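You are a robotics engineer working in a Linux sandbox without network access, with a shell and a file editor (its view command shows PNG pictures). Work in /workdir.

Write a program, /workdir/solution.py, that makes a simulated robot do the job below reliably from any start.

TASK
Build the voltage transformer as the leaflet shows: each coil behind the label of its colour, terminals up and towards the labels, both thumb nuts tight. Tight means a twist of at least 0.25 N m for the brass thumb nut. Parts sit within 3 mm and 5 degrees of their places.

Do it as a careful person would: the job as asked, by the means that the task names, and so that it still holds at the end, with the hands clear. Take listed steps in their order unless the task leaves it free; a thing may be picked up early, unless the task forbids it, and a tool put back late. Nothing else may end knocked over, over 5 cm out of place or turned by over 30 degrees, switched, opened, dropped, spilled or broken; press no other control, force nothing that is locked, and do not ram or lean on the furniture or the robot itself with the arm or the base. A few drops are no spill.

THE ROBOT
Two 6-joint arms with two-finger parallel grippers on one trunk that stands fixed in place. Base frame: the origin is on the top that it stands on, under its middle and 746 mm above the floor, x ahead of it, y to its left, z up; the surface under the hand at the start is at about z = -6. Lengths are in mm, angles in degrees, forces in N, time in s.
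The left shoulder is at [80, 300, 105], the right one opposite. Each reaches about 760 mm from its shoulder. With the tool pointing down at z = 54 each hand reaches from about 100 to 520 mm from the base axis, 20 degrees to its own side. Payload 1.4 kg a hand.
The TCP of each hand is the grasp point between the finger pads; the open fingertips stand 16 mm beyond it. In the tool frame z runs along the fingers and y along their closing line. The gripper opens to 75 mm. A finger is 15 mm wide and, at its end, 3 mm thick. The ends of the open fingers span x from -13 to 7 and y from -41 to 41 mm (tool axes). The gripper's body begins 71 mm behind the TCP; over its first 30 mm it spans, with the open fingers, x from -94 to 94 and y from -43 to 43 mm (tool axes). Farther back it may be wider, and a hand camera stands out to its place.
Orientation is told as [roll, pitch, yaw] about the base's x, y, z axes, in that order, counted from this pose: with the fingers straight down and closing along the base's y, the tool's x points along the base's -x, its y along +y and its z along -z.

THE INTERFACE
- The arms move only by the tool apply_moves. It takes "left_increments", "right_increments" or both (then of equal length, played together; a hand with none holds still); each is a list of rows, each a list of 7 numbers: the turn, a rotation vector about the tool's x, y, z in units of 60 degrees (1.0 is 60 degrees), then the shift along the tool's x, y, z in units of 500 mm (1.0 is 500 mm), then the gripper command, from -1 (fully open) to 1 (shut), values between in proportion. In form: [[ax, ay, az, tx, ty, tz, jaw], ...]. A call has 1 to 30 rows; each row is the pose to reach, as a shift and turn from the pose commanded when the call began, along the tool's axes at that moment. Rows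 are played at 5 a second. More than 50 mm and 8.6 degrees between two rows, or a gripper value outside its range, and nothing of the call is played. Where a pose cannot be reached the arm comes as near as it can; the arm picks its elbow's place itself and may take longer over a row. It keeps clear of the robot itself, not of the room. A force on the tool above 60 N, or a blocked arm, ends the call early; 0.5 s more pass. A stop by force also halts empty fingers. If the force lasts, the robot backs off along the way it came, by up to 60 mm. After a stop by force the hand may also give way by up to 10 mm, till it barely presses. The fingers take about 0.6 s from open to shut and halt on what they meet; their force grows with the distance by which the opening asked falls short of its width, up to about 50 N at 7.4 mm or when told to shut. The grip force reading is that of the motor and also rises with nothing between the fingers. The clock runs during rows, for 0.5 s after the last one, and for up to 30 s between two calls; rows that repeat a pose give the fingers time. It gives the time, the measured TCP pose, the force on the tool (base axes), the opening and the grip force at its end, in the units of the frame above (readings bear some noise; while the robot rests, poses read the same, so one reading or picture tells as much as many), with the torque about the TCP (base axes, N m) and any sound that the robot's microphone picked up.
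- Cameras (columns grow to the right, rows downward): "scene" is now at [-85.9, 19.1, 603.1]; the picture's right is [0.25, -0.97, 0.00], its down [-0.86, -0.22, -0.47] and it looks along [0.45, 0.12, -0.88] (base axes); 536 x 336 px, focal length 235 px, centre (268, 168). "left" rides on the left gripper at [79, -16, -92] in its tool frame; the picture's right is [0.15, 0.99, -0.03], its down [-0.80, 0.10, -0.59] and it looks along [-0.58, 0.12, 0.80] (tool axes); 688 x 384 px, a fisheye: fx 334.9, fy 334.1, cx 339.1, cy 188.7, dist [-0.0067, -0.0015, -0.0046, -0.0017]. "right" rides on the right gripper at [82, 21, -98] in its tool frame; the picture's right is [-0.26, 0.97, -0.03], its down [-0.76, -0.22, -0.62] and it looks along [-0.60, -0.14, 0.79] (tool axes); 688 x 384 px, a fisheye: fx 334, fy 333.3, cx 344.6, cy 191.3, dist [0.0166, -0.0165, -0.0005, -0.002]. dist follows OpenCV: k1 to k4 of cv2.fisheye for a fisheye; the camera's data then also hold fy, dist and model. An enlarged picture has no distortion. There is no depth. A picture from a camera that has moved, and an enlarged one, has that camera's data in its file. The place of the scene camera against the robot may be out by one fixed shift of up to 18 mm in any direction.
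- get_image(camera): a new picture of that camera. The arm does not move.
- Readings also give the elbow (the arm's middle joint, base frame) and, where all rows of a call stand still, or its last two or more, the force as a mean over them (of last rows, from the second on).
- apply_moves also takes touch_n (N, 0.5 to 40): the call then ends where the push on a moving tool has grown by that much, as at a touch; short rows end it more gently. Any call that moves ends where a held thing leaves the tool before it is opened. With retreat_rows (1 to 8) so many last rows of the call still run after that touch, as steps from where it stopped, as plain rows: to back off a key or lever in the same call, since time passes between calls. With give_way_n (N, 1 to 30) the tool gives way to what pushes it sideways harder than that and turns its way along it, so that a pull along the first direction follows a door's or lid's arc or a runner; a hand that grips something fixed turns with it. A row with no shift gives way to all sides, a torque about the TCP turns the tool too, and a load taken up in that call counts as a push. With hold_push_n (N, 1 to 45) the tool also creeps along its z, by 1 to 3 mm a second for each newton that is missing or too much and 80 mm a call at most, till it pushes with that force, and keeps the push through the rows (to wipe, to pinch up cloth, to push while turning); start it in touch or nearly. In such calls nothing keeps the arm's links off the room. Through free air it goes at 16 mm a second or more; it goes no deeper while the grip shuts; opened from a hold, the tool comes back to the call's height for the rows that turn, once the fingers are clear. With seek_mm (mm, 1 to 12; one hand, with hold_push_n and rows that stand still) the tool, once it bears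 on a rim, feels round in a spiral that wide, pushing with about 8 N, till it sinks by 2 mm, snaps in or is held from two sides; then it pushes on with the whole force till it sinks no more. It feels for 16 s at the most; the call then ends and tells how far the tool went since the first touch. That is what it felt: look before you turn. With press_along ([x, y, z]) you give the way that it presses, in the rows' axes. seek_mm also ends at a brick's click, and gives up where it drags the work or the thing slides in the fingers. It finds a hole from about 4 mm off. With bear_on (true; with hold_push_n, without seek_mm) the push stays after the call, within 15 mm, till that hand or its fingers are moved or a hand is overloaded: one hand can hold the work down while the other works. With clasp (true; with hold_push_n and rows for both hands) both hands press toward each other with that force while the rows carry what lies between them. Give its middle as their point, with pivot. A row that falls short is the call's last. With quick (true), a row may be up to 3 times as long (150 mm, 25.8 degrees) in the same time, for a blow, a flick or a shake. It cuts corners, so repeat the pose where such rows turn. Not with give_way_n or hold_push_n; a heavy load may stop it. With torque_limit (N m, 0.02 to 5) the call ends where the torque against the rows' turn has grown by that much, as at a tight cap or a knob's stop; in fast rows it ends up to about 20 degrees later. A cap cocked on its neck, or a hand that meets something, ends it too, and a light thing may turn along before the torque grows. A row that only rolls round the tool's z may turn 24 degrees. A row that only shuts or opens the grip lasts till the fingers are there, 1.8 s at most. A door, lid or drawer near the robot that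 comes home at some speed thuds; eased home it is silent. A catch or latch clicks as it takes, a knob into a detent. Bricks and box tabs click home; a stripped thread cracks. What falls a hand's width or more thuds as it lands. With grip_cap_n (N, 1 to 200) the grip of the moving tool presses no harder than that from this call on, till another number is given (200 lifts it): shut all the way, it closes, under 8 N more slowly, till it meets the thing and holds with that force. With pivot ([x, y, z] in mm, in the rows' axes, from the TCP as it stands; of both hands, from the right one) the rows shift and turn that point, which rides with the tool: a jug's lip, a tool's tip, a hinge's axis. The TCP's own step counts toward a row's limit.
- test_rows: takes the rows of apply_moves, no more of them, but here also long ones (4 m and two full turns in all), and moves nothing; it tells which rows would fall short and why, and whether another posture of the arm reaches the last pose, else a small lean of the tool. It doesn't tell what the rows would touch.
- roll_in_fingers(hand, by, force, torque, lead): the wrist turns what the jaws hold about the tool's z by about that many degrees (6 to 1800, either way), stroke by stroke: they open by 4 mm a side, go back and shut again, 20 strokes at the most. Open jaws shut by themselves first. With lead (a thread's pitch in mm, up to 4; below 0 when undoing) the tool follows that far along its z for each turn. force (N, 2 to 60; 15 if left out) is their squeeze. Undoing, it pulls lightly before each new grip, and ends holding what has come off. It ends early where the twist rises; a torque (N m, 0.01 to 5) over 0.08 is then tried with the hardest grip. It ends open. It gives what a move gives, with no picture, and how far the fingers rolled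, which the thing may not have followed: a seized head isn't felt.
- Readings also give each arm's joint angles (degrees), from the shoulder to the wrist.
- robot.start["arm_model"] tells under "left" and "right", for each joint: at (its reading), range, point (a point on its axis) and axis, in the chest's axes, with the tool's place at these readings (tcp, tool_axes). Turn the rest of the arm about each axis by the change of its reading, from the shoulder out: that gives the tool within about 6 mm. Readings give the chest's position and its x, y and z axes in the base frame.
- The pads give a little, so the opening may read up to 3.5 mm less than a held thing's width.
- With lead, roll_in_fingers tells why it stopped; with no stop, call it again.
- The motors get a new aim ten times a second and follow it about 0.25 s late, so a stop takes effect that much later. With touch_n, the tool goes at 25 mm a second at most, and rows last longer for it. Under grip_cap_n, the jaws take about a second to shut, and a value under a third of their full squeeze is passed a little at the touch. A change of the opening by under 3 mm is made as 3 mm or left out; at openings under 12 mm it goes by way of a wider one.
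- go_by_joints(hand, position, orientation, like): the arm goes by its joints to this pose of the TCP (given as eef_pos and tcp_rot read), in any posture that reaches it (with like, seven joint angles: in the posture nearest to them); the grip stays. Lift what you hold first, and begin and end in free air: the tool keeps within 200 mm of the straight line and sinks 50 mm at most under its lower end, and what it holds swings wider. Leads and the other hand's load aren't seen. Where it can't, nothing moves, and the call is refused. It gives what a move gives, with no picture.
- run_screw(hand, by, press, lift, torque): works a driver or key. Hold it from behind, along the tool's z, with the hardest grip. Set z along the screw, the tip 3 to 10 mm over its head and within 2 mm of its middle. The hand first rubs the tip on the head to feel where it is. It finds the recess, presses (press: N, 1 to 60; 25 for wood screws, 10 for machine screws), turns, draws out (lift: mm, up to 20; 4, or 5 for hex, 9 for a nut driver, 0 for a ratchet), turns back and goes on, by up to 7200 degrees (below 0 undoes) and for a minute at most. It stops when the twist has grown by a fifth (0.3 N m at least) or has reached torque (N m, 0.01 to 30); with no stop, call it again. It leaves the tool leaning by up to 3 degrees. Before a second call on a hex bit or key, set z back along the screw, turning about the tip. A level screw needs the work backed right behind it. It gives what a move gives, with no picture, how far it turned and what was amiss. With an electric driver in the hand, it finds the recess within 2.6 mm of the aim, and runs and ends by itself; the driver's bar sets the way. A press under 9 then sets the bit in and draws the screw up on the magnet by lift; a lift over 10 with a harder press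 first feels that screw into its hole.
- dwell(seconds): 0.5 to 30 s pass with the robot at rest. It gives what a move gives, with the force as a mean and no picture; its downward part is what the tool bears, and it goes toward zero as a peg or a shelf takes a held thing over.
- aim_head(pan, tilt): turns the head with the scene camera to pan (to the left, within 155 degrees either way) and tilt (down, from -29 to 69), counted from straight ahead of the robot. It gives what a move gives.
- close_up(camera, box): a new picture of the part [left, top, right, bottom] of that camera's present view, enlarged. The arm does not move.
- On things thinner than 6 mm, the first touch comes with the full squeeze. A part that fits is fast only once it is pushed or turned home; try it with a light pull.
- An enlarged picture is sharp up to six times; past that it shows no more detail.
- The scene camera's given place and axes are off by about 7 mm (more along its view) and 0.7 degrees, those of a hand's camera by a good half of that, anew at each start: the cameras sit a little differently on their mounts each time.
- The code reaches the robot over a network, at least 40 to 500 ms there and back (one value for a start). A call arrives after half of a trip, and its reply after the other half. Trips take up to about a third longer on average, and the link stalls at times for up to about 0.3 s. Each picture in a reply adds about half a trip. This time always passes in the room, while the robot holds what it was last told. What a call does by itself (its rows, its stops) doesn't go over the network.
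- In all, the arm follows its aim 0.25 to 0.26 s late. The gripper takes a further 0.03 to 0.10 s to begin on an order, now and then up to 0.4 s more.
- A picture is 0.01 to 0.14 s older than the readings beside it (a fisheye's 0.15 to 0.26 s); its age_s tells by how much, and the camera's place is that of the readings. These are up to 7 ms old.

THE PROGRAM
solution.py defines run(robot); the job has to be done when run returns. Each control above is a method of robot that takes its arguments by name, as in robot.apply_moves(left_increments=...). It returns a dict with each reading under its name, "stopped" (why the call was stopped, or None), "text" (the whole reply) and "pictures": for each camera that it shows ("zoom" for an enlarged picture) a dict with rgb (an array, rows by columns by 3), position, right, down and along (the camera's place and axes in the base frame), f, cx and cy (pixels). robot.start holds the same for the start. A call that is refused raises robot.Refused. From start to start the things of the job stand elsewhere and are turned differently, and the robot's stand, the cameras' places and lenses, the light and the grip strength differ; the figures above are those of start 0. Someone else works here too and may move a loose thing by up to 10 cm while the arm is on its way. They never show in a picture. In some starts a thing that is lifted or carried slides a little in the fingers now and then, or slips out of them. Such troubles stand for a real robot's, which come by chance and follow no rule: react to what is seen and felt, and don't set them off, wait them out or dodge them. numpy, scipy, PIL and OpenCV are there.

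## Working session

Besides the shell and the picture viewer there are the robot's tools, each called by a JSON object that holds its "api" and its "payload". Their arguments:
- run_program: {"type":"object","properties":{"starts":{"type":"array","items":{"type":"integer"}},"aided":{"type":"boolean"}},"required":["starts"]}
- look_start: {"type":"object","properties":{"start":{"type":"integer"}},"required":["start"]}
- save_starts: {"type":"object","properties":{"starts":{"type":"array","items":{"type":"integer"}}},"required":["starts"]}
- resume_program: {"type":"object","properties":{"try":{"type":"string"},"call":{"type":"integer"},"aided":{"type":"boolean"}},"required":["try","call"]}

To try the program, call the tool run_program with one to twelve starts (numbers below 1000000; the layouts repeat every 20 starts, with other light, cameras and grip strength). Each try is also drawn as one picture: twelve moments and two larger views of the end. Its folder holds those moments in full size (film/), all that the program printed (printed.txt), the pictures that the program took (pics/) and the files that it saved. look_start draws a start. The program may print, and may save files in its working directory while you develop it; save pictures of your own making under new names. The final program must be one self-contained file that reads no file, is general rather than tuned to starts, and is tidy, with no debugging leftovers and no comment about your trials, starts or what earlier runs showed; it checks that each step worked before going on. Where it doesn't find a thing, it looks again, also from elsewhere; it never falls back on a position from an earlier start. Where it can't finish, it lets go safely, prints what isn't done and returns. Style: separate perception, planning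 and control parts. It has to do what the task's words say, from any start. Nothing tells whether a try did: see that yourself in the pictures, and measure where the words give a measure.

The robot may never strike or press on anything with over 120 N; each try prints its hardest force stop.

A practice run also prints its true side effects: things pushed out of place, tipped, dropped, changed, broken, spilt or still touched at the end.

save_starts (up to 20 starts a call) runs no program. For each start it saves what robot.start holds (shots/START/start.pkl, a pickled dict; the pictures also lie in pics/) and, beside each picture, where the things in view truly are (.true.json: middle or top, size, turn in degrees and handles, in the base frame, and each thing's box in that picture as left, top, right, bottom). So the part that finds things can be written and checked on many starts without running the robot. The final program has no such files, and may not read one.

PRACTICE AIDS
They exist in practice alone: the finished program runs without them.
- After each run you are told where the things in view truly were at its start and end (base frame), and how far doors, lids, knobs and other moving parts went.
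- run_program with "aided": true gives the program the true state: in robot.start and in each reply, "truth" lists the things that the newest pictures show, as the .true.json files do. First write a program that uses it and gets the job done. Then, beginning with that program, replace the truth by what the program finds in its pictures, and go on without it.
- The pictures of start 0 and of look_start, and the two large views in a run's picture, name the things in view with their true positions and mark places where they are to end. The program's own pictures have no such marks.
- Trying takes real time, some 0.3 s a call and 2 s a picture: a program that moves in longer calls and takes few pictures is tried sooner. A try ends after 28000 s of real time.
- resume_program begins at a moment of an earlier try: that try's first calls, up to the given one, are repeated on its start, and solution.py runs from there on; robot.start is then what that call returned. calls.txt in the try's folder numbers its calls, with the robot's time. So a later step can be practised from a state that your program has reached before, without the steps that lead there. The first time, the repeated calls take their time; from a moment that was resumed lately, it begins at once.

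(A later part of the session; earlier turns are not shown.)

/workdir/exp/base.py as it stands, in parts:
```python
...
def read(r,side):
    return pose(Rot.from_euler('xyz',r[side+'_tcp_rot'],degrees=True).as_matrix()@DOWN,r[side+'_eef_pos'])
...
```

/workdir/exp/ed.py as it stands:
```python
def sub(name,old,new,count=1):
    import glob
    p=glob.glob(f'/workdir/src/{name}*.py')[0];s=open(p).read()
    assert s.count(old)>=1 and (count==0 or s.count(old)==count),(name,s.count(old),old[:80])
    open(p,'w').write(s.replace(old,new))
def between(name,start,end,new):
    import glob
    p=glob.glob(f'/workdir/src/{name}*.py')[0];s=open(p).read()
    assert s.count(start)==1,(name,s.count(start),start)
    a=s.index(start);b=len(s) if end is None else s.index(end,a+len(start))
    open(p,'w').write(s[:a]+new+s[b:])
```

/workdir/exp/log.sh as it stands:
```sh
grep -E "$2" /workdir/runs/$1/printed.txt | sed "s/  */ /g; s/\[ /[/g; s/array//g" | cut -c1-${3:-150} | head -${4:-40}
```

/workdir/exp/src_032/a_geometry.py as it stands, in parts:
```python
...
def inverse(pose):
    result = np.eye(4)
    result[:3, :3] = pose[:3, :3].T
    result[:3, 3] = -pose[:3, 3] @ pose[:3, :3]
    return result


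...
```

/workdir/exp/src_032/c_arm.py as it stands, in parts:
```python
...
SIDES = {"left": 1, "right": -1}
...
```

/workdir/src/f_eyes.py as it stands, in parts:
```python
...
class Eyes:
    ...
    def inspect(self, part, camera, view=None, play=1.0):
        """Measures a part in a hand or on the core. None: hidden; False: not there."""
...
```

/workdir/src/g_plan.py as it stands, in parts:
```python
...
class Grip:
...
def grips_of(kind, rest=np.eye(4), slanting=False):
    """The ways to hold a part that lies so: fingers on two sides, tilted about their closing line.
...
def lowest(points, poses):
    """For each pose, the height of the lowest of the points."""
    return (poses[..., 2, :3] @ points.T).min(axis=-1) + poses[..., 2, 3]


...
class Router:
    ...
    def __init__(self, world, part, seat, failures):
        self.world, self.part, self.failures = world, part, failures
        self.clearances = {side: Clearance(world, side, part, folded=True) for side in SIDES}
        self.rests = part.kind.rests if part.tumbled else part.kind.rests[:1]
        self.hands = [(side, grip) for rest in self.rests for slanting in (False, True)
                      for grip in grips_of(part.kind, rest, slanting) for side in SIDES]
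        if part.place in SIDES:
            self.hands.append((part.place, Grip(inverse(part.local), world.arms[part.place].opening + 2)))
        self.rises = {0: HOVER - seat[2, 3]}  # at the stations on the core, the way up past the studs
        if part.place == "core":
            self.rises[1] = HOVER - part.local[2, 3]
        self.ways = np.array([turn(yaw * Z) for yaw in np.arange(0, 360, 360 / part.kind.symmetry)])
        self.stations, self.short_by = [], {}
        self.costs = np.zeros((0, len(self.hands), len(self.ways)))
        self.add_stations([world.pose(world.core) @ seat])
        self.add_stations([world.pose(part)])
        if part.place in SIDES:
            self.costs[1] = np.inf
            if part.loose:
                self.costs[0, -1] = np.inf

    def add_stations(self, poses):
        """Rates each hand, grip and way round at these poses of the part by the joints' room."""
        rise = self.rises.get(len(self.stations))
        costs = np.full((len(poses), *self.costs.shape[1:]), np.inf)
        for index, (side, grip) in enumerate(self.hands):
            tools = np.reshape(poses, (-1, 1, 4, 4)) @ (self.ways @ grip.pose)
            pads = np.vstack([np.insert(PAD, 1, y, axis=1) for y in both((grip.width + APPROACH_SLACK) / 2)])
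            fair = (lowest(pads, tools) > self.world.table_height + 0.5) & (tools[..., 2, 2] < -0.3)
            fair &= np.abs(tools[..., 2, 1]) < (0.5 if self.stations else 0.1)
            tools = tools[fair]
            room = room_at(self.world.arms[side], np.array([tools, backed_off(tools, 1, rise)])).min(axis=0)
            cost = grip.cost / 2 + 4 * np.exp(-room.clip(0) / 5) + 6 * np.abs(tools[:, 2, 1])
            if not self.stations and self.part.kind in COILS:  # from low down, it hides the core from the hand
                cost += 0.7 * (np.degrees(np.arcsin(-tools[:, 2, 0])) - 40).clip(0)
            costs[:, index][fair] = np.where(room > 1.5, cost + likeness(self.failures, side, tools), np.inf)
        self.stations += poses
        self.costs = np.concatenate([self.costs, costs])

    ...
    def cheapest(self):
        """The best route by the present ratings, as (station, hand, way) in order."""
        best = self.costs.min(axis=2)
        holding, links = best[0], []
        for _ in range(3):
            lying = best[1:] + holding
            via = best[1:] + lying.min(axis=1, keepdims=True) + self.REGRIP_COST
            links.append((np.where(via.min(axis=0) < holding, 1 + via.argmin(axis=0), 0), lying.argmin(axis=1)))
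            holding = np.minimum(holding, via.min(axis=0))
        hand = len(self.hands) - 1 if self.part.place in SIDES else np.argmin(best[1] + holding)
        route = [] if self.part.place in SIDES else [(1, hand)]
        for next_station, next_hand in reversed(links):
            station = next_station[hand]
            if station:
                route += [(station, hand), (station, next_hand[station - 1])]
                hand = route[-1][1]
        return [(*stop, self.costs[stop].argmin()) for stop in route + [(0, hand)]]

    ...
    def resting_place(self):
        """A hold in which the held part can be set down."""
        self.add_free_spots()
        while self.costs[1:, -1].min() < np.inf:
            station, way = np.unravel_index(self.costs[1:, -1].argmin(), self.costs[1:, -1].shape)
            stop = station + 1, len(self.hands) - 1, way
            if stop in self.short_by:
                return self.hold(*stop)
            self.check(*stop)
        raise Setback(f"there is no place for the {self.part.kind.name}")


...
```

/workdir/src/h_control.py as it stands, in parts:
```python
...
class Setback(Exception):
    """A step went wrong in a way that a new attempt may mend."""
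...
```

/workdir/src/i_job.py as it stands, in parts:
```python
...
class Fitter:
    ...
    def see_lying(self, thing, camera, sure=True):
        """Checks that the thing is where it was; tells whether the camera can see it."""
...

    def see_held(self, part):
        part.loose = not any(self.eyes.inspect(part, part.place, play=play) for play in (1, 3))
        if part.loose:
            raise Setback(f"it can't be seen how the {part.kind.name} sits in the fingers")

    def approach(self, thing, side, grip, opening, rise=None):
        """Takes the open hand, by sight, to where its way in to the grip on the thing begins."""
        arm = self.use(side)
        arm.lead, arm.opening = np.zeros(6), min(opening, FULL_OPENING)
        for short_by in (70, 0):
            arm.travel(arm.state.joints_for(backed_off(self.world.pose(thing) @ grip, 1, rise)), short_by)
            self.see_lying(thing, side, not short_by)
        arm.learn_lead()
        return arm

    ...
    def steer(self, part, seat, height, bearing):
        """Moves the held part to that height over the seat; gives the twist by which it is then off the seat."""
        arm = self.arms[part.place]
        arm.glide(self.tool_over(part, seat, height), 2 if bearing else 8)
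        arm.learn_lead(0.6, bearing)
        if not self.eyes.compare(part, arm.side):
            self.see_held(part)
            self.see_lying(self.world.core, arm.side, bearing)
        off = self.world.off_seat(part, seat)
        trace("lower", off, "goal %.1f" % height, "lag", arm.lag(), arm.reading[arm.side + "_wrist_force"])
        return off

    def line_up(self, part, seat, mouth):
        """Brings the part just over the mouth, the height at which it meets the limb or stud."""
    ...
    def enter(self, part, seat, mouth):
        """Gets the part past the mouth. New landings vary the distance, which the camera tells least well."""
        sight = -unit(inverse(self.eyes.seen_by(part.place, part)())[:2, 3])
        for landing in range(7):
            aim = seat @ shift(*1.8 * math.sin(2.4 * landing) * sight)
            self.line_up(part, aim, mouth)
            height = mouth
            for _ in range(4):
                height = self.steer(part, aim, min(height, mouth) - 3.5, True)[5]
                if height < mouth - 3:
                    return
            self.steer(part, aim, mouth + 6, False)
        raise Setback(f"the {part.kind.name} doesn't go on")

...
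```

View /tmp/m.png

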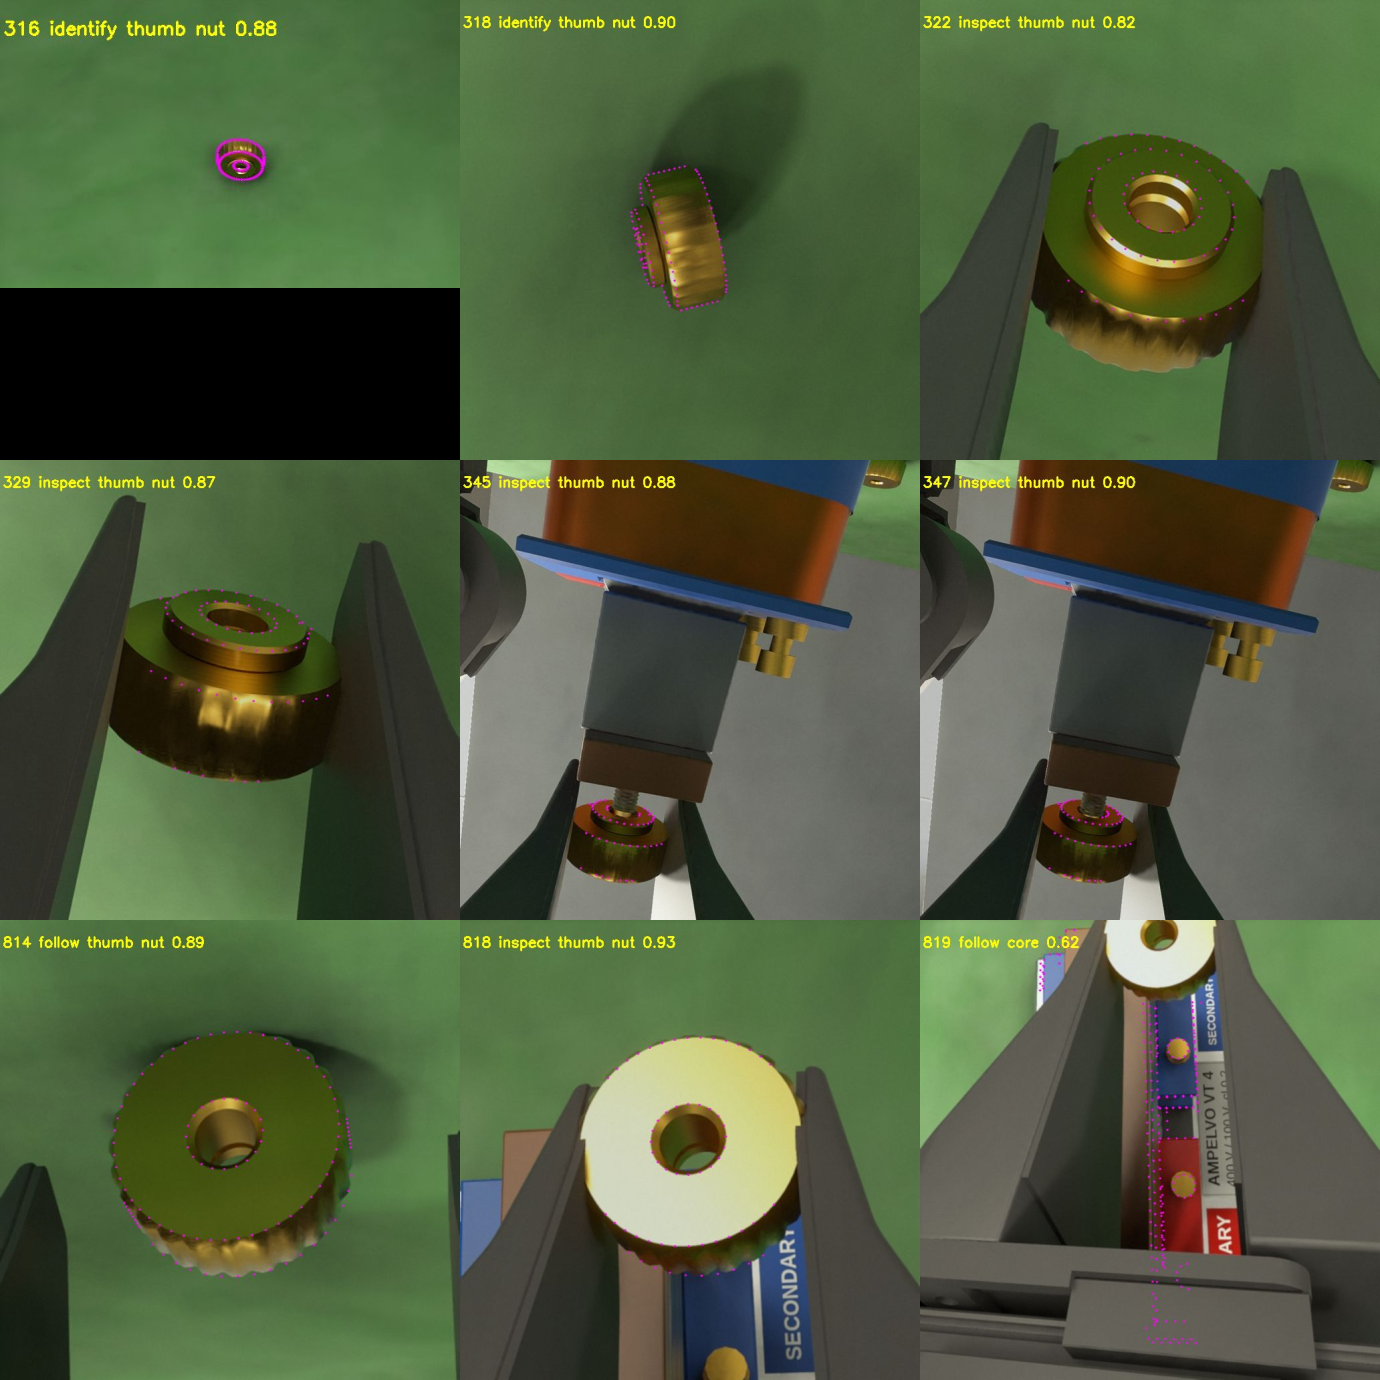

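```bash
cd /workdir && cat > /tmp/e.py <<'E'
import sys;sys.path.insert(0,'exp')
from ed import *
between('g_','''        self.hands = [(side, grip) for rest in self.rests''','''        self.rises = {0''','''        hands = [[(side, grip) for slanting in (False, True) for grip in grips_of(part.kind, rest, slanting)
                  for side in SIDES] for rest in self.rests]
        self.hands = sum(hands, [])
        self.held = len(self.hands) if part.place in SIDES else None  # the index of the present grip
        if self.held:
            self.hands.append((part.place, Grip(inverse(part.local), world.arms[part.place].opening + 2)))
''')
between('g_','''        if part.place in SIDES:
            self.costs[1] = np.inf''','''    def add_stations''','''        if self.held:
            self.costs[1] = np.inf
        if part.tumbled or part.loose:
            self.costs[0, len(hands[0]):] = np.inf

''')
sub('g_','''            fair = (lowest(pads, tools) > self.world.table_height + 0.5) & (tools[..., 2, 2] < -0.3)
''','''            floor = self.world.table_height + (-6 if index == self.held else 0.5)
            fair = (lowest(pads, tools) > floor) & (tools[..., 2, 2] < -0.3)
''')
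sub('g_','''        hand = len(self.hands) - 1 if self.part.place in SIDES else np.argmin(best[1] + holding)
        route = [] if self.part.place in SIDES else [(1, hand)]
''','''        hand = self.held or np.argmin(best[1] + holding)
        route = [] if self.held else [(1, hand)]
''')
sub('g_','''        while self.costs[1:, -1].min() < np.inf:
            station, way = np.unravel_index(self.costs[1:, -1].argmin(), self.costs[1:, -1].shape)
            stop = station + 1, len(self.hands) - 1, way
''','''        costs = self.costs[1:, self.held]
        while costs.min() < np.inf:
            station, way = np.unravel_index(costs.argmin(), costs.shape)
            stop = station + 1, self.held, way
''')
between('i_','''    def see_held(self, part):''','''    def approach(''','''    def see_held(self, part):
        part.loose = all(self.eyes.inspect(part, part.place, play=play) is False for play in (1, 3))
        if part.loose:
            raise Setback(f"it can't be seen how the {part.kind.name} sits in the fingers")

''')
sub('i_','''            self.see_lying(self.world.core, arm.side, bearing)
''','''            self.see_lying(self.world.core, arm.side, False)
''')
sub('i_','''            self.line_up(part, aim, mouth)
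''','''            self.line_up(part, aim, mouth)
            self.see_lying(self.world.core, part.place)
''')
E
python3 /tmp/e.py; for r in 035_start42 039_start6; do exp/log.sh $r "twists|idle|NOTE|stroke" 260; done; grep -h "^[0-9]*s idle" -B1 runs/035*/printed.txt | grep -v "^--" | python3 -c "
import sys,re
L=sys.stdin.read().split('\n')
for a,b in zip(L[::2],L[1::2]):
    t=[float(x) for x in re.findall(r'-?\d+\.\d*',a)];i=float(b.split()[-1]);print('%.2f/%.2f'%((t[-1]+t[-2])/2,i),end=' ')"
```

```text
715s stroke right 66.0 30.000000000000014
1225s twists [0. 0.1 0.09 0.15 0.1 0.1 0.12 0.09 0.08 0.13 0.12 0.12 0.12 0.11 0.13]
1277s twists [0. 0.27 0.28 0.29 0.34 0.36 0.4 0.47 0.49 0.57 0.62]
1280s idle 0.08618546595964655
1349s stroke right 72.0 24.000000000000014
NOTE 769 right hand out of reach, approached as far as the arm can: row 1 (row 1: the arm can't take that pose from this posture; short by 0.0 mm and 3.0 degrees)
1842s twists [0. 0.12 0.11 0.11 0.15 0.09 0.11 0.12 0.11 0.11 0.12 0.22 0.33 0.4 0.37 0.49 0.48 0.53 0.61 0.7 ]
1844s idle 0.08376659907138564
824s stroke left 72.0 36.00000000000003
1311s twists [0. 0.13 0.16 0.13 0.12 0.12 0.15 0.11 0.11 0.14 0.15 0.09 0.1 0.18 0.15 0.24]
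1353s twists [0. 0.31 0.26 0.28 0.44 0.42 0.38 0.43 0.58 0.75]
1356s idle 0.07994993445754708
1415s stroke left 66.0 18.000000000000014
NOTE 786 left hand out of reach, approached as far as the arm can: row 1 (row 1: the arm can't take that pose from this posture; short by 0.0 mm and 3.0 degrees)
1859s twists [0. 0.82 0.83]
1862s idle 0.11129698308894304
0.60/0.08 0.58/0.03 0.64/0.12 0.62/0.08 0.59/0.09 0.66/0.08 0.58/0.08 0.58/0.07 0.71/0.09 0.58/0.06 0.59/0.09 0.60/0.10 0.64/0.09 0.64/0.06 0.60/0.09 0.59/0.08 0.64/0.02 0.63/0.04 
```

```bash
cd /workdir && wc -l src/*.py && cat mk.sh && cat src/a_geometry.py src/b_parts.py src/c_arm.py
```

```text
   256 src/a_geometry.py
   142 src/b_parts.py
   111 src/c_arm.py
   209 src/d_vision.py
   253 src/e_world.py
   323 src/f_eyes.py
   467 src/g_plan.py
   229 src/h_control.py
   440 src/i_job.py
  2430 total
#!/bin/bash
cd /workdir; cat src/*.py exp/trace.py "$@" > solution.py; python3 -m py_compile solution.py
"""Builds the voltage transformer: collars, coils, yoke, clamp bar and thumb nuts, in that order.

Lengths are in mm and angles in degrees. A pose is a 4 x 4 matrix, and a twist is a small change
of pose: a rotation vector followed by a shift.
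"""
import contextlib
import functools
import itertools
import math
import re
from dataclasses import dataclass, field

import cv2
import numpy as np
from scipy.sparse.csgraph import dijkstra
from scipy.spatial import ConvexHull
from scipy.spatial.transform import Rotation

# ======================================================================================
# Geometry
# ======================================================================================

X, Y, Z = np.eye(3)
norm = np.linalg.norm


def shift(x=0.0, y=0.0, z=0.0):
    pose = np.eye(4)
    pose[:3, 3] = x, y, z
    return pose


def turn(vector):
    """The pose that turns by a rotation vector."""
    pose = np.eye(4)
    pose[:3, :3] = cv2.Rodrigues(np.radians(np.asarray(vector, float)))[0]
    return pose


def inverse(pose):
    result = np.eye(4)
    result[:3, :3] = pose[:3, :3].T
    result[:3, 3] = -pose[:3, 3] @ pose[:3, :3]
    return result


def carry(pose, points):
    return np.asarray(points, float) @ pose[:3, :3].T + pose[:3, 3]


def from_twist(twist):
    pose = turn(twist[:3])
    pose[:3, 3] = twist[3:]
    return pose


def to_twist(pose):
    return np.r_[Rotation.from_matrix(pose[:3, :3]).as_rotvec(degrees=True), pose[:3, 3]]


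def blend(start, end, share):
    return start @ from_twist(share * to_twist(inverse(start) @ end))


def unit(vectors):
    return vectors / np.maximum(norm(vectors, axis=-1, keepdims=True), 1e-9)


def angle_between(a, b):
    return math.degrees(math.atan2(norm(np.cross(a, b)), np.dot(a, b)))


def heading(vector):
    return math.degrees(math.atan2(vector[1], vector[0]))


def pieces(length, step):
    return max(1, math.ceil(length / step - 1e-6))


class Solid:
    """A convex body, given by its corners."""

    def __init__(self, corners):
        self.corners = np.array(corners, float)
        self.planes = np.unique(ConvexHull(self.corners).equations.round(5), axis=0)

    @classmethod
    def box(cls, xs, ys, zs):
        return cls(list(itertools.product(xs, ys, zs)))

    @classmethod
    def drum(cls, x, y, radius, zs, sides=12):
        angles = np.arange(sides) * 2 * math.pi / sides
        return cls([(x + radius * math.cos(a), y + radius * math.sin(a), z)
                    for a in angles for z in zs])

    def moved(self, pose):
        return Solid(carry(pose, self.corners))

    def ribs(self, step):
        """Points along all edges."""
        touching = np.abs(self.planes[:, :3] @ self.corners.T + self.planes[:, 3:]) < 1e-2
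        shared = touching.T.astype(int) @ touching.astype(int)
        ends = [(self.corners[i], self.corners[j]) for i, j in np.argwhere(np.triu(shared, 1) > 1)]
        return np.vstack([self.corners]
                         + [np.linspace(a, b, pieces(norm(b - a), step) + 1)[1:-1] for a, b in ends])

    def hides(self, points, eye, margin):
        """Whether the body, grown by the margin, lies between each point and the eye."""
        near = self.planes[:, :3] @ points.T + self.planes[:, 3:] - margin
        far = (self.planes[:, :3] @ eye + self.planes[:, 3] - margin)[:, None]
        crossing = near / np.where(np.abs(near - far) < 1e-9, 1e-9, near - far)
        enters = np.where(near > 0, np.where(far > 0, 2.0, crossing), 0.0).max(axis=0)
        leaves = np.where((near <= 0) & (far > 0), crossing, 1.0).min(axis=0)
        return enters < leaves


class Body:
    """Solids that move together, made ready for distance checks."""

    def __init__(self, solids, step=5.0):
        self.solids = solids
        self.points = np.vstack([solid.ribs(step) for solid in solids])
        self.planes = np.vstack([solid.planes for solid in solids])
        self.firsts = np.cumsum([0] + [len(solid.planes) for solid in solids[:-1]])
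        self.low, self.high = self.points.min(axis=0), self.points.max(axis=0)
        self.middle = (self.low + self.high) / 2
        self.radius = norm(self.points - self.middle, axis=1).max()

    def gap_to_points(self, points, far):
        points = points[(np.maximum(self.low - points, points - self.high) < max(far, 0)).all(axis=1)]
        if not len(points):
            return far
        heights = self.planes[:, :3] @ points.T + self.planes[:, 3:]
        return min(far, np.maximum.reduceat(heights, self.firsts).min())

    def gap(self, pose, other, other_pose, far):
        """A lower bound of the distance between two bodies, cut off at far."""
        relative = inverse(pose) @ other_pose
        if norm(carry(relative, other.middle) - self.middle) > self.radius + other.radius + far:
            return far
        return min(self.gap_to_points(carry(relative, other.points), far),
                   other.gap_to_points(carry(inverse(relative), self.points), far))


# A face beside a level edge, by the outward and the upward part of its normal.
TOP, BOTTOM, WALL, INNER_WALL, SLOPE = (0, 1), (0, -1), (1, 0), (-1, 0), (0.707, 0.707)


class Shape:
    """A rigid thing: the solids that fill it and points on the edges that a camera sees."""

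    def __init__(self, step):
        self.step = step
        self.solids = []
        self.edges = np.zeros((0, 13))  # point, direction, both faces' normals, bevel
        self.pins = np.zeros((0, 4))  # point on an upright axis, radius

    def line(self, start, end, face, other_face, bevel=0.0):
        start, end = np.array(start, float), np.array(end, float)
        count = pieces(norm(end - start), self.step)
        rows = [np.r_[start + (end - start) * (k + 0.75) / (count + 0.5), unit(end - start),
                      face, other_face, bevel] for k in range(count)]
        self.edges = np.vstack([self.edges, rows])

    def outline(self, xs, ys, z, faces=(TOP, TOP), bevel=0.0):
        """A level rectangle between two faces."""
        for sign, x, y in zip((-1, 1), xs, ys):
            for start, end, out in (((x, ys[0], z), (x, ys[1], z), sign * X),
                                    ((xs[0], y, z), (xs[1], y, z), sign * Y)):
                self.line(start, end, *(a * out + b * Z for a, b in faces), bevel)

    def circle(self, x, y, z, radius, faces=(TOP, TOP), bevel=0.0, count=16):
        """A level circle between two faces."""
        angles = np.arange(count) * 2 * math.pi / count
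        rows = [np.r_[radius * out + (x, y, z), np.cross(Z, out),
                      np.ravel([a * out + b * Z for a, b in faces]), bevel]
                for out in np.c_[np.cos(angles), np.sin(angles), np.zeros(count)]]
        self.edges = np.vstack([self.edges, rows])

    def uprights(self, xs, ys, zs, bevel=0.0):
        for (i, x), (j, y) in itertools.product(zip((-1, 1), xs), zip((-1, 1), ys)):
            self.line((x, y, zs[0]), (x, y, zs[1]), i * X, j * Y, bevel)

    def block(self, xs, ys, zs, bevel):
        self.solids.append(Solid.box(xs, ys, zs))
        self.outline(xs, ys, zs[1], (TOP, WALL), bevel)
        self.outline(xs, ys, zs[0], (BOTTOM, WALL), bevel)
        if zs[1] - zs[0] > 5:
            self.uprights(xs, ys, zs, bevel)

    def chamfered_block(self, xs, ys, zs, chamfer):
        inner_xs, inner_ys = ((low + chamfer, high - chamfer) for low, high in (xs, ys))
        shoulder = zs[1] - chamfer
        self.solids.append(Solid([*itertools.product(xs, ys, (zs[0], shoulder)),
                                  *itertools.product(inner_xs, inner_ys, zs[1:])]))
        self.outline(inner_xs, inner_ys, zs[1], (TOP, SLOPE))
        self.outline(xs, ys, shoulder, (SLOPE, WALL))

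    def pin(self, x, y, radius, zs):
        self.solids.append(Solid.drum(x, y, radius, zs))
        heights = np.linspace(zs[0] + 1.5, zs[1] - 1.5, pieces(zs[1] - zs[0], 0.7 * self.step))
        self.pins = np.vstack([self.pins, [(x, y, z, radius) for z in heights]])

    def joined(self, other, pose):
        """This shape with another one standing upright on it at the pose."""
        shape = Shape(self.step)
        shape.solids = self.solids + [solid.moved(pose) for solid in other.solids]
        turned = [other.edges[:, k:k + 3] @ pose[:3, :3].T for k in (3, 6, 9)]
        moved = np.hstack([carry(pose, other.edges[:, :3]), *turned, other.edges[:, 12:]])
        shape.edges = np.vstack([self.edges, moved])
        shape.pins = np.vstack([self.pins, np.c_[carry(pose, other.pins[:, :3]), other.pins[:, 3]]])
        return shape

    def body(self):
        return Body(self.solids)

    def bottom(self, pose):
        return (self.body.points @ pose[2, :3]).min() + pose[2, 3]

    def levelled(self, pose, height):
        """The nearest pose in which the shape lies flat at that height."""
        upright = np.abs(pose[2, :3]).argmax()
        axis = pose[:3, upright] * np.sign(pose[2, upright])
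        middle = shift(*carry(pose, self.body.middle))
        pose = middle @ turn(angle_between(axis, Z) * unit(np.cross(axis, Z))) @ inverse(middle) @ pose
        return shift(z=height - self.bottom(pose)) @ pose

    def seen_from(self, eye):
        """Points on the edges in sight, the edges' directions and how unsharp they are."""
        point, direction, first, second = (self.edges[:, k:k + 3] for k in (0, 3, 6, 9))
        bevel = self.edges[:, 12]
        sight = unit(eye - point)
        a, b = (first * sight).sum(axis=1), (second * sight).sum(axis=1)
        crease = (a > 0) & (b > 0)
        share = np.where(crease, 0.5 + 0.3 * np.abs(first[:, 2]), (a > b) == (a + b > 0))[:, None]
        point = point - bevel[:, None] * (share * first + (1 - share) * second)
        facing = np.maximum(a, b) > 0.05
        probes = self.edges[facing, :3] + 0.1 * (first + second)[facing]

        axis, radius = self.pins[:, :3], self.pins[:, 3:]
        level = (eye - axis) * (1, 1, 0)
        lean = np.minimum(radius / np.maximum(norm(level, axis=1, keepdims=True), 1e-6), 1.0)
        flanks = np.vstack([axis + radius * (lean * unit(level) + side * np.sqrt(1 - lean ** 2)
                                             * np.cross(Z, unit(level))) for side in (-1, 1)])
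        points = np.vstack([point[facing], flanks])
        directions = np.vstack([direction[facing], np.tile(Z, (len(flanks), 1))])
        blurs = np.r_[np.where(crease, 0.6, 0.15)[facing] * bevel[facing], np.zeros(len(flanks))]
        probes = np.vstack([probes, flanks])
        free = np.ones(len(points), bool)
        for solid in self.solids:
            free[free] = ~solid.hides(probes[free], eye, -0.05)
        return points[free], directions[free], blurs[free]


# ======================================================================================
# The things of the job. Each has its origin under its middle, with z up. The core's labels and
# a coil's terminals are on the -y side.
# ======================================================================================

LIMB_X, LIMB_WIDTH = 35.0, 28.0
RAIL_TOP, LIMB_TOP, STUD_TOP = 38.9, 102.0, 150.0
COLLAR_HEIGHT, COIL_HEIGHT, YOKE_HEIGHT, BAR_HEIGHT, NUT_HEIGHT = 9.0, 52.0, 26.0, 9.0, 13.0
LABEL_XS, LABEL_YS, LABEL_Z = (38.0, 82.0), (-49.0, -33.0), 10.5
TERMINAL = np.array([13.0, -22.2, 62.2])
THREAD_PITCH, THREAD_LENGTH = 1.0, 6.0
SEAT_PLAY = 0.5


def both(half):
    return -half, half


def core_shape():
    shape = Shape(4.0)
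    shape.chamfered_block(both(95), both(55), (0, 10.3), 2.05)
    shape.solids.append(Solid.box(both(49), both(14), (10, RAIL_TOP)))
    for side in (-1, 1):
        shape.block(both(63.1), sorted((side * 14, side * 28.1)), (36.4, RAIL_TOP), 0.4)
        shape.block(both(63.1), sorted((side * 14, side * 27.0)), (10.3, 12.7), 0.4)
        shape.solids.append(Solid.box(both(63), sorted((side * 14, side * 16.5)), (10, RAIL_TOP)))
        xs = (side * LIMB_X - 14, side * LIMB_X + 14)
        shape.chamfered_block(xs, both(14), (RAIL_TOP, LIMB_TOP), 1.8)
        shape.uprights(xs, both(14), (RAIL_TOP, LIMB_TOP - 2))
        shape.pin(side * LIMB_X, 0, 2.88, (LIMB_TOP, STUD_TOP))
        shape.circle(side * LIMB_X, 0, STUD_TOP, 2.88, (TOP, WALL), 0.8, 8)
        shape.outline(sorted(side * x for x in LABEL_XS), LABEL_YS, LABEL_Z)
    return shape


def collar_shape():
    shape = Shape(2.5)
    shape.block(both(27), both(27), (0, COLLAR_HEIGHT), 0.65)
    shape.outline(both(14.6), both(14.6), COLLAR_HEIGHT, (TOP, INNER_WALL), 0.65)
    return shape


def coil_shape():
    shape = Shape(3.0)
    for flange in (0, COIL_HEIGHT - 3):
        shape.block(both(28), both(28), (flange, flange + 3), 0.6)
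        for z in flange + np.array([0.5, 1.1, 1.7]):
            shape.uprights(both(28), both(28), (z, z + 0.8), 0.6)
    shape.outline(both(14.55), both(14.55), COIL_HEIGHT, (TOP, INNER_WALL), 0.6)
    shape.solids.append(Solid([corner for x, y in ((25.5, 23), (23, 25.5))
                               for corner in itertools.product(both(x), both(y), (2, COIL_HEIGHT - 2))]))
    for x, y, z in (TERMINAL, TERMINAL * (-1, 1, 1)):
        shape.solids.append(Solid.drum(x, y, 3.5, (COIL_HEIGHT, z), 8))
        shape.circle(x, y, z, 3.5, count=10)
    return shape


def beam_shape(half_length, half_width, height):
    shape = Shape(3.0)
    shape.block(both(half_length), both(half_width), (0, height), 0.35)
    for x in both(LIMB_X):
        shape.circle(x, 0, height, 3.5, (TOP, INNER_WALL), 0.3)
    return shape


def nut_shape():
    shape = Shape(1.8)
    shape.pin(0, 0, 13.0, (3.0, NUT_HEIGHT))
    shape.solids.append(Solid.drum(0, 0, 7.8, (0, 3), 8))
    shape.circle(0, 0, NUT_HEIGHT, 12.2, (TOP, SLOPE), count=52)
    shape.circle(0, 0, NUT_HEIGHT, 4.15, count=20)
    shape.circle(0, 0, 3.0, 13.0, (BOTTOM, WALL), 0.7, 44)
    shape.circle(0, 0, 0.0, 7.8, (BOTTOM, WALL), 0.5, 28)
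    shape.circle(0, 0, 0.0, 4.15, (BOTTOM, BOTTOM), count=20)
    return shape


def leaflet_shape(printed):
    """A leaning board on its stand, printed with two rows of four panels."""
    shape = Shape(8.0)
    foot, head = np.array([0, -96.5, 2]), np.array([0, 47, 262])
    shape.solids += [Solid([end + (x, y, 0) for end in (foot, head) for x in both(210) for y in (0, 7)]),
                     Solid([end + x * X for end in (foot, head, 96 * Y) for x in both(140)]),
                     Solid.box(both(210), both(96), (0, 4))]
    corners = [(-210, 0), (210, 0), (210, 297), (-210, 297)]
    lines = list(zip(corners, corners[1:] + corners[:1]))
    if printed:
        lines += [((x, 8), (x, 266)) for x in (-100, 0, 100)]
        lines += [((-200, height), (200, height)) for height in (137, 266)]
    up = unit(head - foot)
    for ends in lines:
        shape.line(*(foot + x * X + height * up for x, height in ends), *[np.cross(X, up)] * 2, 2.0)
    return shape


@dataclass(frozen=True, eq=False)
class Kind:
    name: str
    shape: Shape
    colour: str
    clarity: float  # the least share of its edges that shows in a picture
    symmetry: int  # in how many ways, turned about z, it is the same
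    lookalikes: int  # in how many ways its outline is the same
    tumbles: tuple = ()  # rotation vectors that turn it onto other faces on which it can lie
    marks: tuple = ()  # points that tell lookalike ways apart
    mark_colours: tuple = ()

    def rests(self):
        """The poses in which it can lie on the origin, the upright one first."""
        centred = shift(z=-self.shape.body.middle[2])
        return [np.eye(4)] + [self.shape.levelled(turn(vector) @ centred, 0) for vector in self.tumbles]


LABEL_SPOTS = tuple((side * x, y, LABEL_Z) for side in (-1, 1)
                    for x in np.linspace(LABEL_XS[0] + 3, LABEL_XS[1] - 3, 6)
                    for y in (LABEL_YS[0] + 2, LABEL_YS[1] - 2))
TERMINAL_SPOTS = tuple(TERMINAL * (side, 1, 1) + (x, y, -1) for side in (-1, 1)
                       for x in both(1.5) for y in both(1.5))

ON_ANY_SIDE = (90 * X, -90 * X, 90 * Y, -90 * Y)

BLANK_LEAFLET = leaflet_shape(printed=False)
LEAFLET = Kind("leaflet", leaflet_shape(printed=True), "paper", 0.8, 1, 1)
CORE = Kind("core", core_shape(), "grey", 0.55, 1, 2, (), LABEL_SPOTS, ("red", "blue"))
COLLAR = Kind("collar", collar_shape(), "buff", 0.7, 4, 4)
RED_COIL = Kind("red coil", coil_shape(), "red", 0.62, 1, 4, ON_ANY_SIDE, TERMINAL_SPOTS, ("brass",))
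BLUE_COIL = Kind("blue coil", coil_shape(), "blue", 0.62, 1, 4, ON_ANY_SIDE, TERMINAL_SPOTS, ("brass", "buff"))
COILS = (BLUE_COIL, RED_COIL)
YOKE = Kind("yoke", beam_shape(49, 14, YOKE_HEIGHT), "grey", 0.78, 2, 2, (90 * X, 90 * Y))
BAR = Kind("clamp bar", beam_shape(56, 13, BAR_HEIGHT), "brown", 0.72, 2, 2)
NUT = Kind("thumb nut", nut_shape(), "brass", 0.55, 24, 24, (90 * X, 180 * X))

# The leaflet's steps: each part with the x and z of its seat, x counted towards the red label.
STEPS = [
    [(COLLAR, x, RAIL_TOP) for x in both(LIMB_X)],
    [(coil, x, RAIL_TOP + COLLAR_HEIGHT) for coil, x in zip(COILS, both(LIMB_X))],
    [(YOKE, 0.0, LIMB_TOP)],
    [(BAR, 0.0, LIMB_TOP + YOKE_HEIGHT)],
    [(NUT, x, LIMB_TOP + YOKE_HEIGHT + BAR_HEIGHT) for x in both(LIMB_X)],
]

# ======================================================================================
# The robot's build. Joint angles are counted alike for both arms: base, shoulder, elbow, wrist
# pitch, wrist swing and roll, all zero with the upper arm upright and the tool pointing down.
# ======================================================================================

SIDES = {"left": 1, "right": -1}
DOWN = turn(180 * Y)
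UPPER_ARM, FOREARM, WRIST_DROP = 264.0, (245.0, 0.0, 60.0), 74.0
TOOL_OFFSET = np.array([44.0, 0.0, 166.3])
JOINT_LOW = np.array([-147.7, -87.7, -74.0, -177.7, -84.0, -117.7])
JOINT_HIGH = np.array([147.7, 117.7, 84.7, -2.3, 84.0, 117.7])
STRAIGHT_ELBOW = -math.degrees(math.atan2(FOREARM[0], FOREARM[2]))
FULL_OPENING = 75.0
PAD = np.array([(7, 10), (4.5, 16.3), (-6, 16.3), (-18.3, 2.7), (-29.5, -14), (7, -14)])  # x, z


def arm_root(side):
    return np.array([60.0, 300.0 * SIDES[side], 105.0])


def read_joints(reading, side):
    base, shoulder, _, elbow, pitch, swing, roll = reading[side + "_joint angles"]
    sign = SIDES[side]
    return np.array([-sign * base, shoulder, elbow - 90, pitch - 90, sign * (swing - 90), sign * roll])


def read_tool(reading, side):
    pose = shift(*reading[side + "_eef_pos"])
    pose[:3, :3] = Rotation.from_euler("xyz", reading[side + "_tcp_rot"], degrees=True).as_matrix()
    return pose @ DOWN


def link_poses(joints):
    """The poses of upper arm, forearm, wrist and tool, from the arm's root."""
    upper = turn(joints[0] * Z) @ shift(20) @ turn(joints[1] * Y)
    fore = upper @ shift(z=UPPER_ARM) @ turn(joints[2] * Y)
    wrist = fore @ shift(*FOREARM) @ turn(joints[3] * Y) @ shift(z=-WRIST_DROP)
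    tool = wrist @ turn(joints[4] * X) @ turn(joints[5] * Z) @ DOWN @ shift(*TOOL_OFFSET)
    return np.array([upper, fore, wrist, tool])


def solve_joints(tools):
    """The joint angles for tool poses given from the arm's root, whatever their limits."""
    wrist = tools[..., :3, 3] - tools[..., :3, :3] @ TOOL_OFFSET
    base = np.arctan2(wrist[..., 1], wrist[..., 0])
    cos, sin = np.cos(base)[..., None], np.sin(base)[..., None]
    axes = tools[..., :3, :3] * (-1, 1, -1)
    ahead = cos * axes[..., 0, :] + sin * axes[..., 1, :]
    aside = cos * axes[..., 1, :] - sin * axes[..., 0, :]
    lean = np.arctan2(ahead[..., 2], axes[..., 2, 2])
    swing = -np.arcsin(np.clip(aside[..., 2], -1, 1))
    roll = np.arctan2(aside[..., 0], aside[..., 1])
    out = np.hypot(wrist[..., 0], wrist[..., 1]) - 20 + WRIST_DROP * np.sin(lean)
    up = wrist[..., 2] + WRIST_DROP * np.cos(lean)
    fore = norm(FOREARM)
    bend = np.arccos(np.clip((out ** 2 + up ** 2 - UPPER_ARM ** 2 - fore ** 2)
                             / (2 * UPPER_ARM * fore), -1, 1))
    shoulder = np.arctan2(out, up) - np.arctan2(fore * np.sin(bend), UPPER_ARM + fore * np.cos(bend))
    elbow = bend + math.radians(STRAIGHT_ELBOW)
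    return np.degrees(np.stack([base, shoulder, elbow, lean - shoulder - elbow, swing, roll], axis=-1))


def joint_room(joints):
    """How far the joints are from the nearest limit. Towards full stretch, 2.5 mm count as a degree."""
    return np.minimum(np.minimum(joints - JOINT_LOW, JOINT_HIGH - joints).min(axis=-1),
                      (joints[..., 2] - STRAIGHT_ELBOW) ** 2 / 128)


LINK_BODIES = [
    Body([Solid.box(both(26), both(31), (36, 226)), Solid.box(both(36), both(42), (226, UPPER_ARM + 36))], 20),
    Body([Solid.box((-36, 60), both(40), (-36, 92)), Solid.box((0, 278), both(33), (28, 92))], 20),
    Body([Solid.box((-32, 45), both(35), (-32, WRIST_DROP + 32))], 15),
]
ARM_FOOT = Body([Solid.box(both(38), both(102), (-115, -85)), Solid.drum(0, 0, 56, (-85, 36))], 20)
MAST = Body([Solid.drum(0, 0, 62, (-10, 22)), Solid.box(both(26), both(26), (0, 60)),
             Solid([(x + lean, y, z) for x in both(18) for y in both(18)
                    for lean, z in ((0, 0), (-78, 400))])], 20)
HEAD = Body([Solid.box((-160, -55), both(55), (400, 660))], 20)


@functools.lru_cache(maxsize=None)
def finger_body(opening):
    """Both fingers, in the tool's frame."""
    slices = [PAD, [(7, -14), (-29.5, -14), (-56, -45), (7, -45)],
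              [(7, -45), (-56, -45), (-94, -60), (-94, -71), (7, -71)]]
    return Body([Solid([(x, side * (opening / 2 + back * np.interp(z, (-60, -14, 17), (25, 6.3, 2.8))), z)
                        for x, z in outline for back in (0, 1)])
                 for side in (-1, 1) for outline in slices], 6)


def palm_body(mount):
    """The gripper behind the fingers and the camera at its mount, in the tool's frame."""
    camera = Solid.box(both(13), both(13), (-26, 2)).moved(mount)
    ends = [carry(mount, (0, 0, -18)), np.array([-20, 0, -125])]
    bracket = Solid([end + corner for end in ends for corner in itertools.product(*[both(6)] * 3)])
    return Body([Solid.box((-94, 7), both(56), (-97, -71)), Solid.drum(-44, 0, 32, (-170, -97), 8),
                 Solid.box((-95, -70), both(20), (-128, -97)), camera, bracket], 8)


def fingertip_shape():
    """The outline of the open fingers as the hand's own camera sees it."""
    shape = Shape(1.2)
    outline = [(-39.1, 0, -28), (-18.3, 0, 2.7), (-6, 0, 16.6), (4.5, 0.3, 16.6), (4.5, 2.8, 16.6),
               (7, 6.3, -13.6), (7, 8.8, -20)]
    for side in (-1, 1):
        points = [(x, side * (FULL_OPENING / 2 + y), z) for x, y, z in outline]
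        for start, end in zip(points, points[1:]):
            shape.line(start, end, X, X)
    return shape
```

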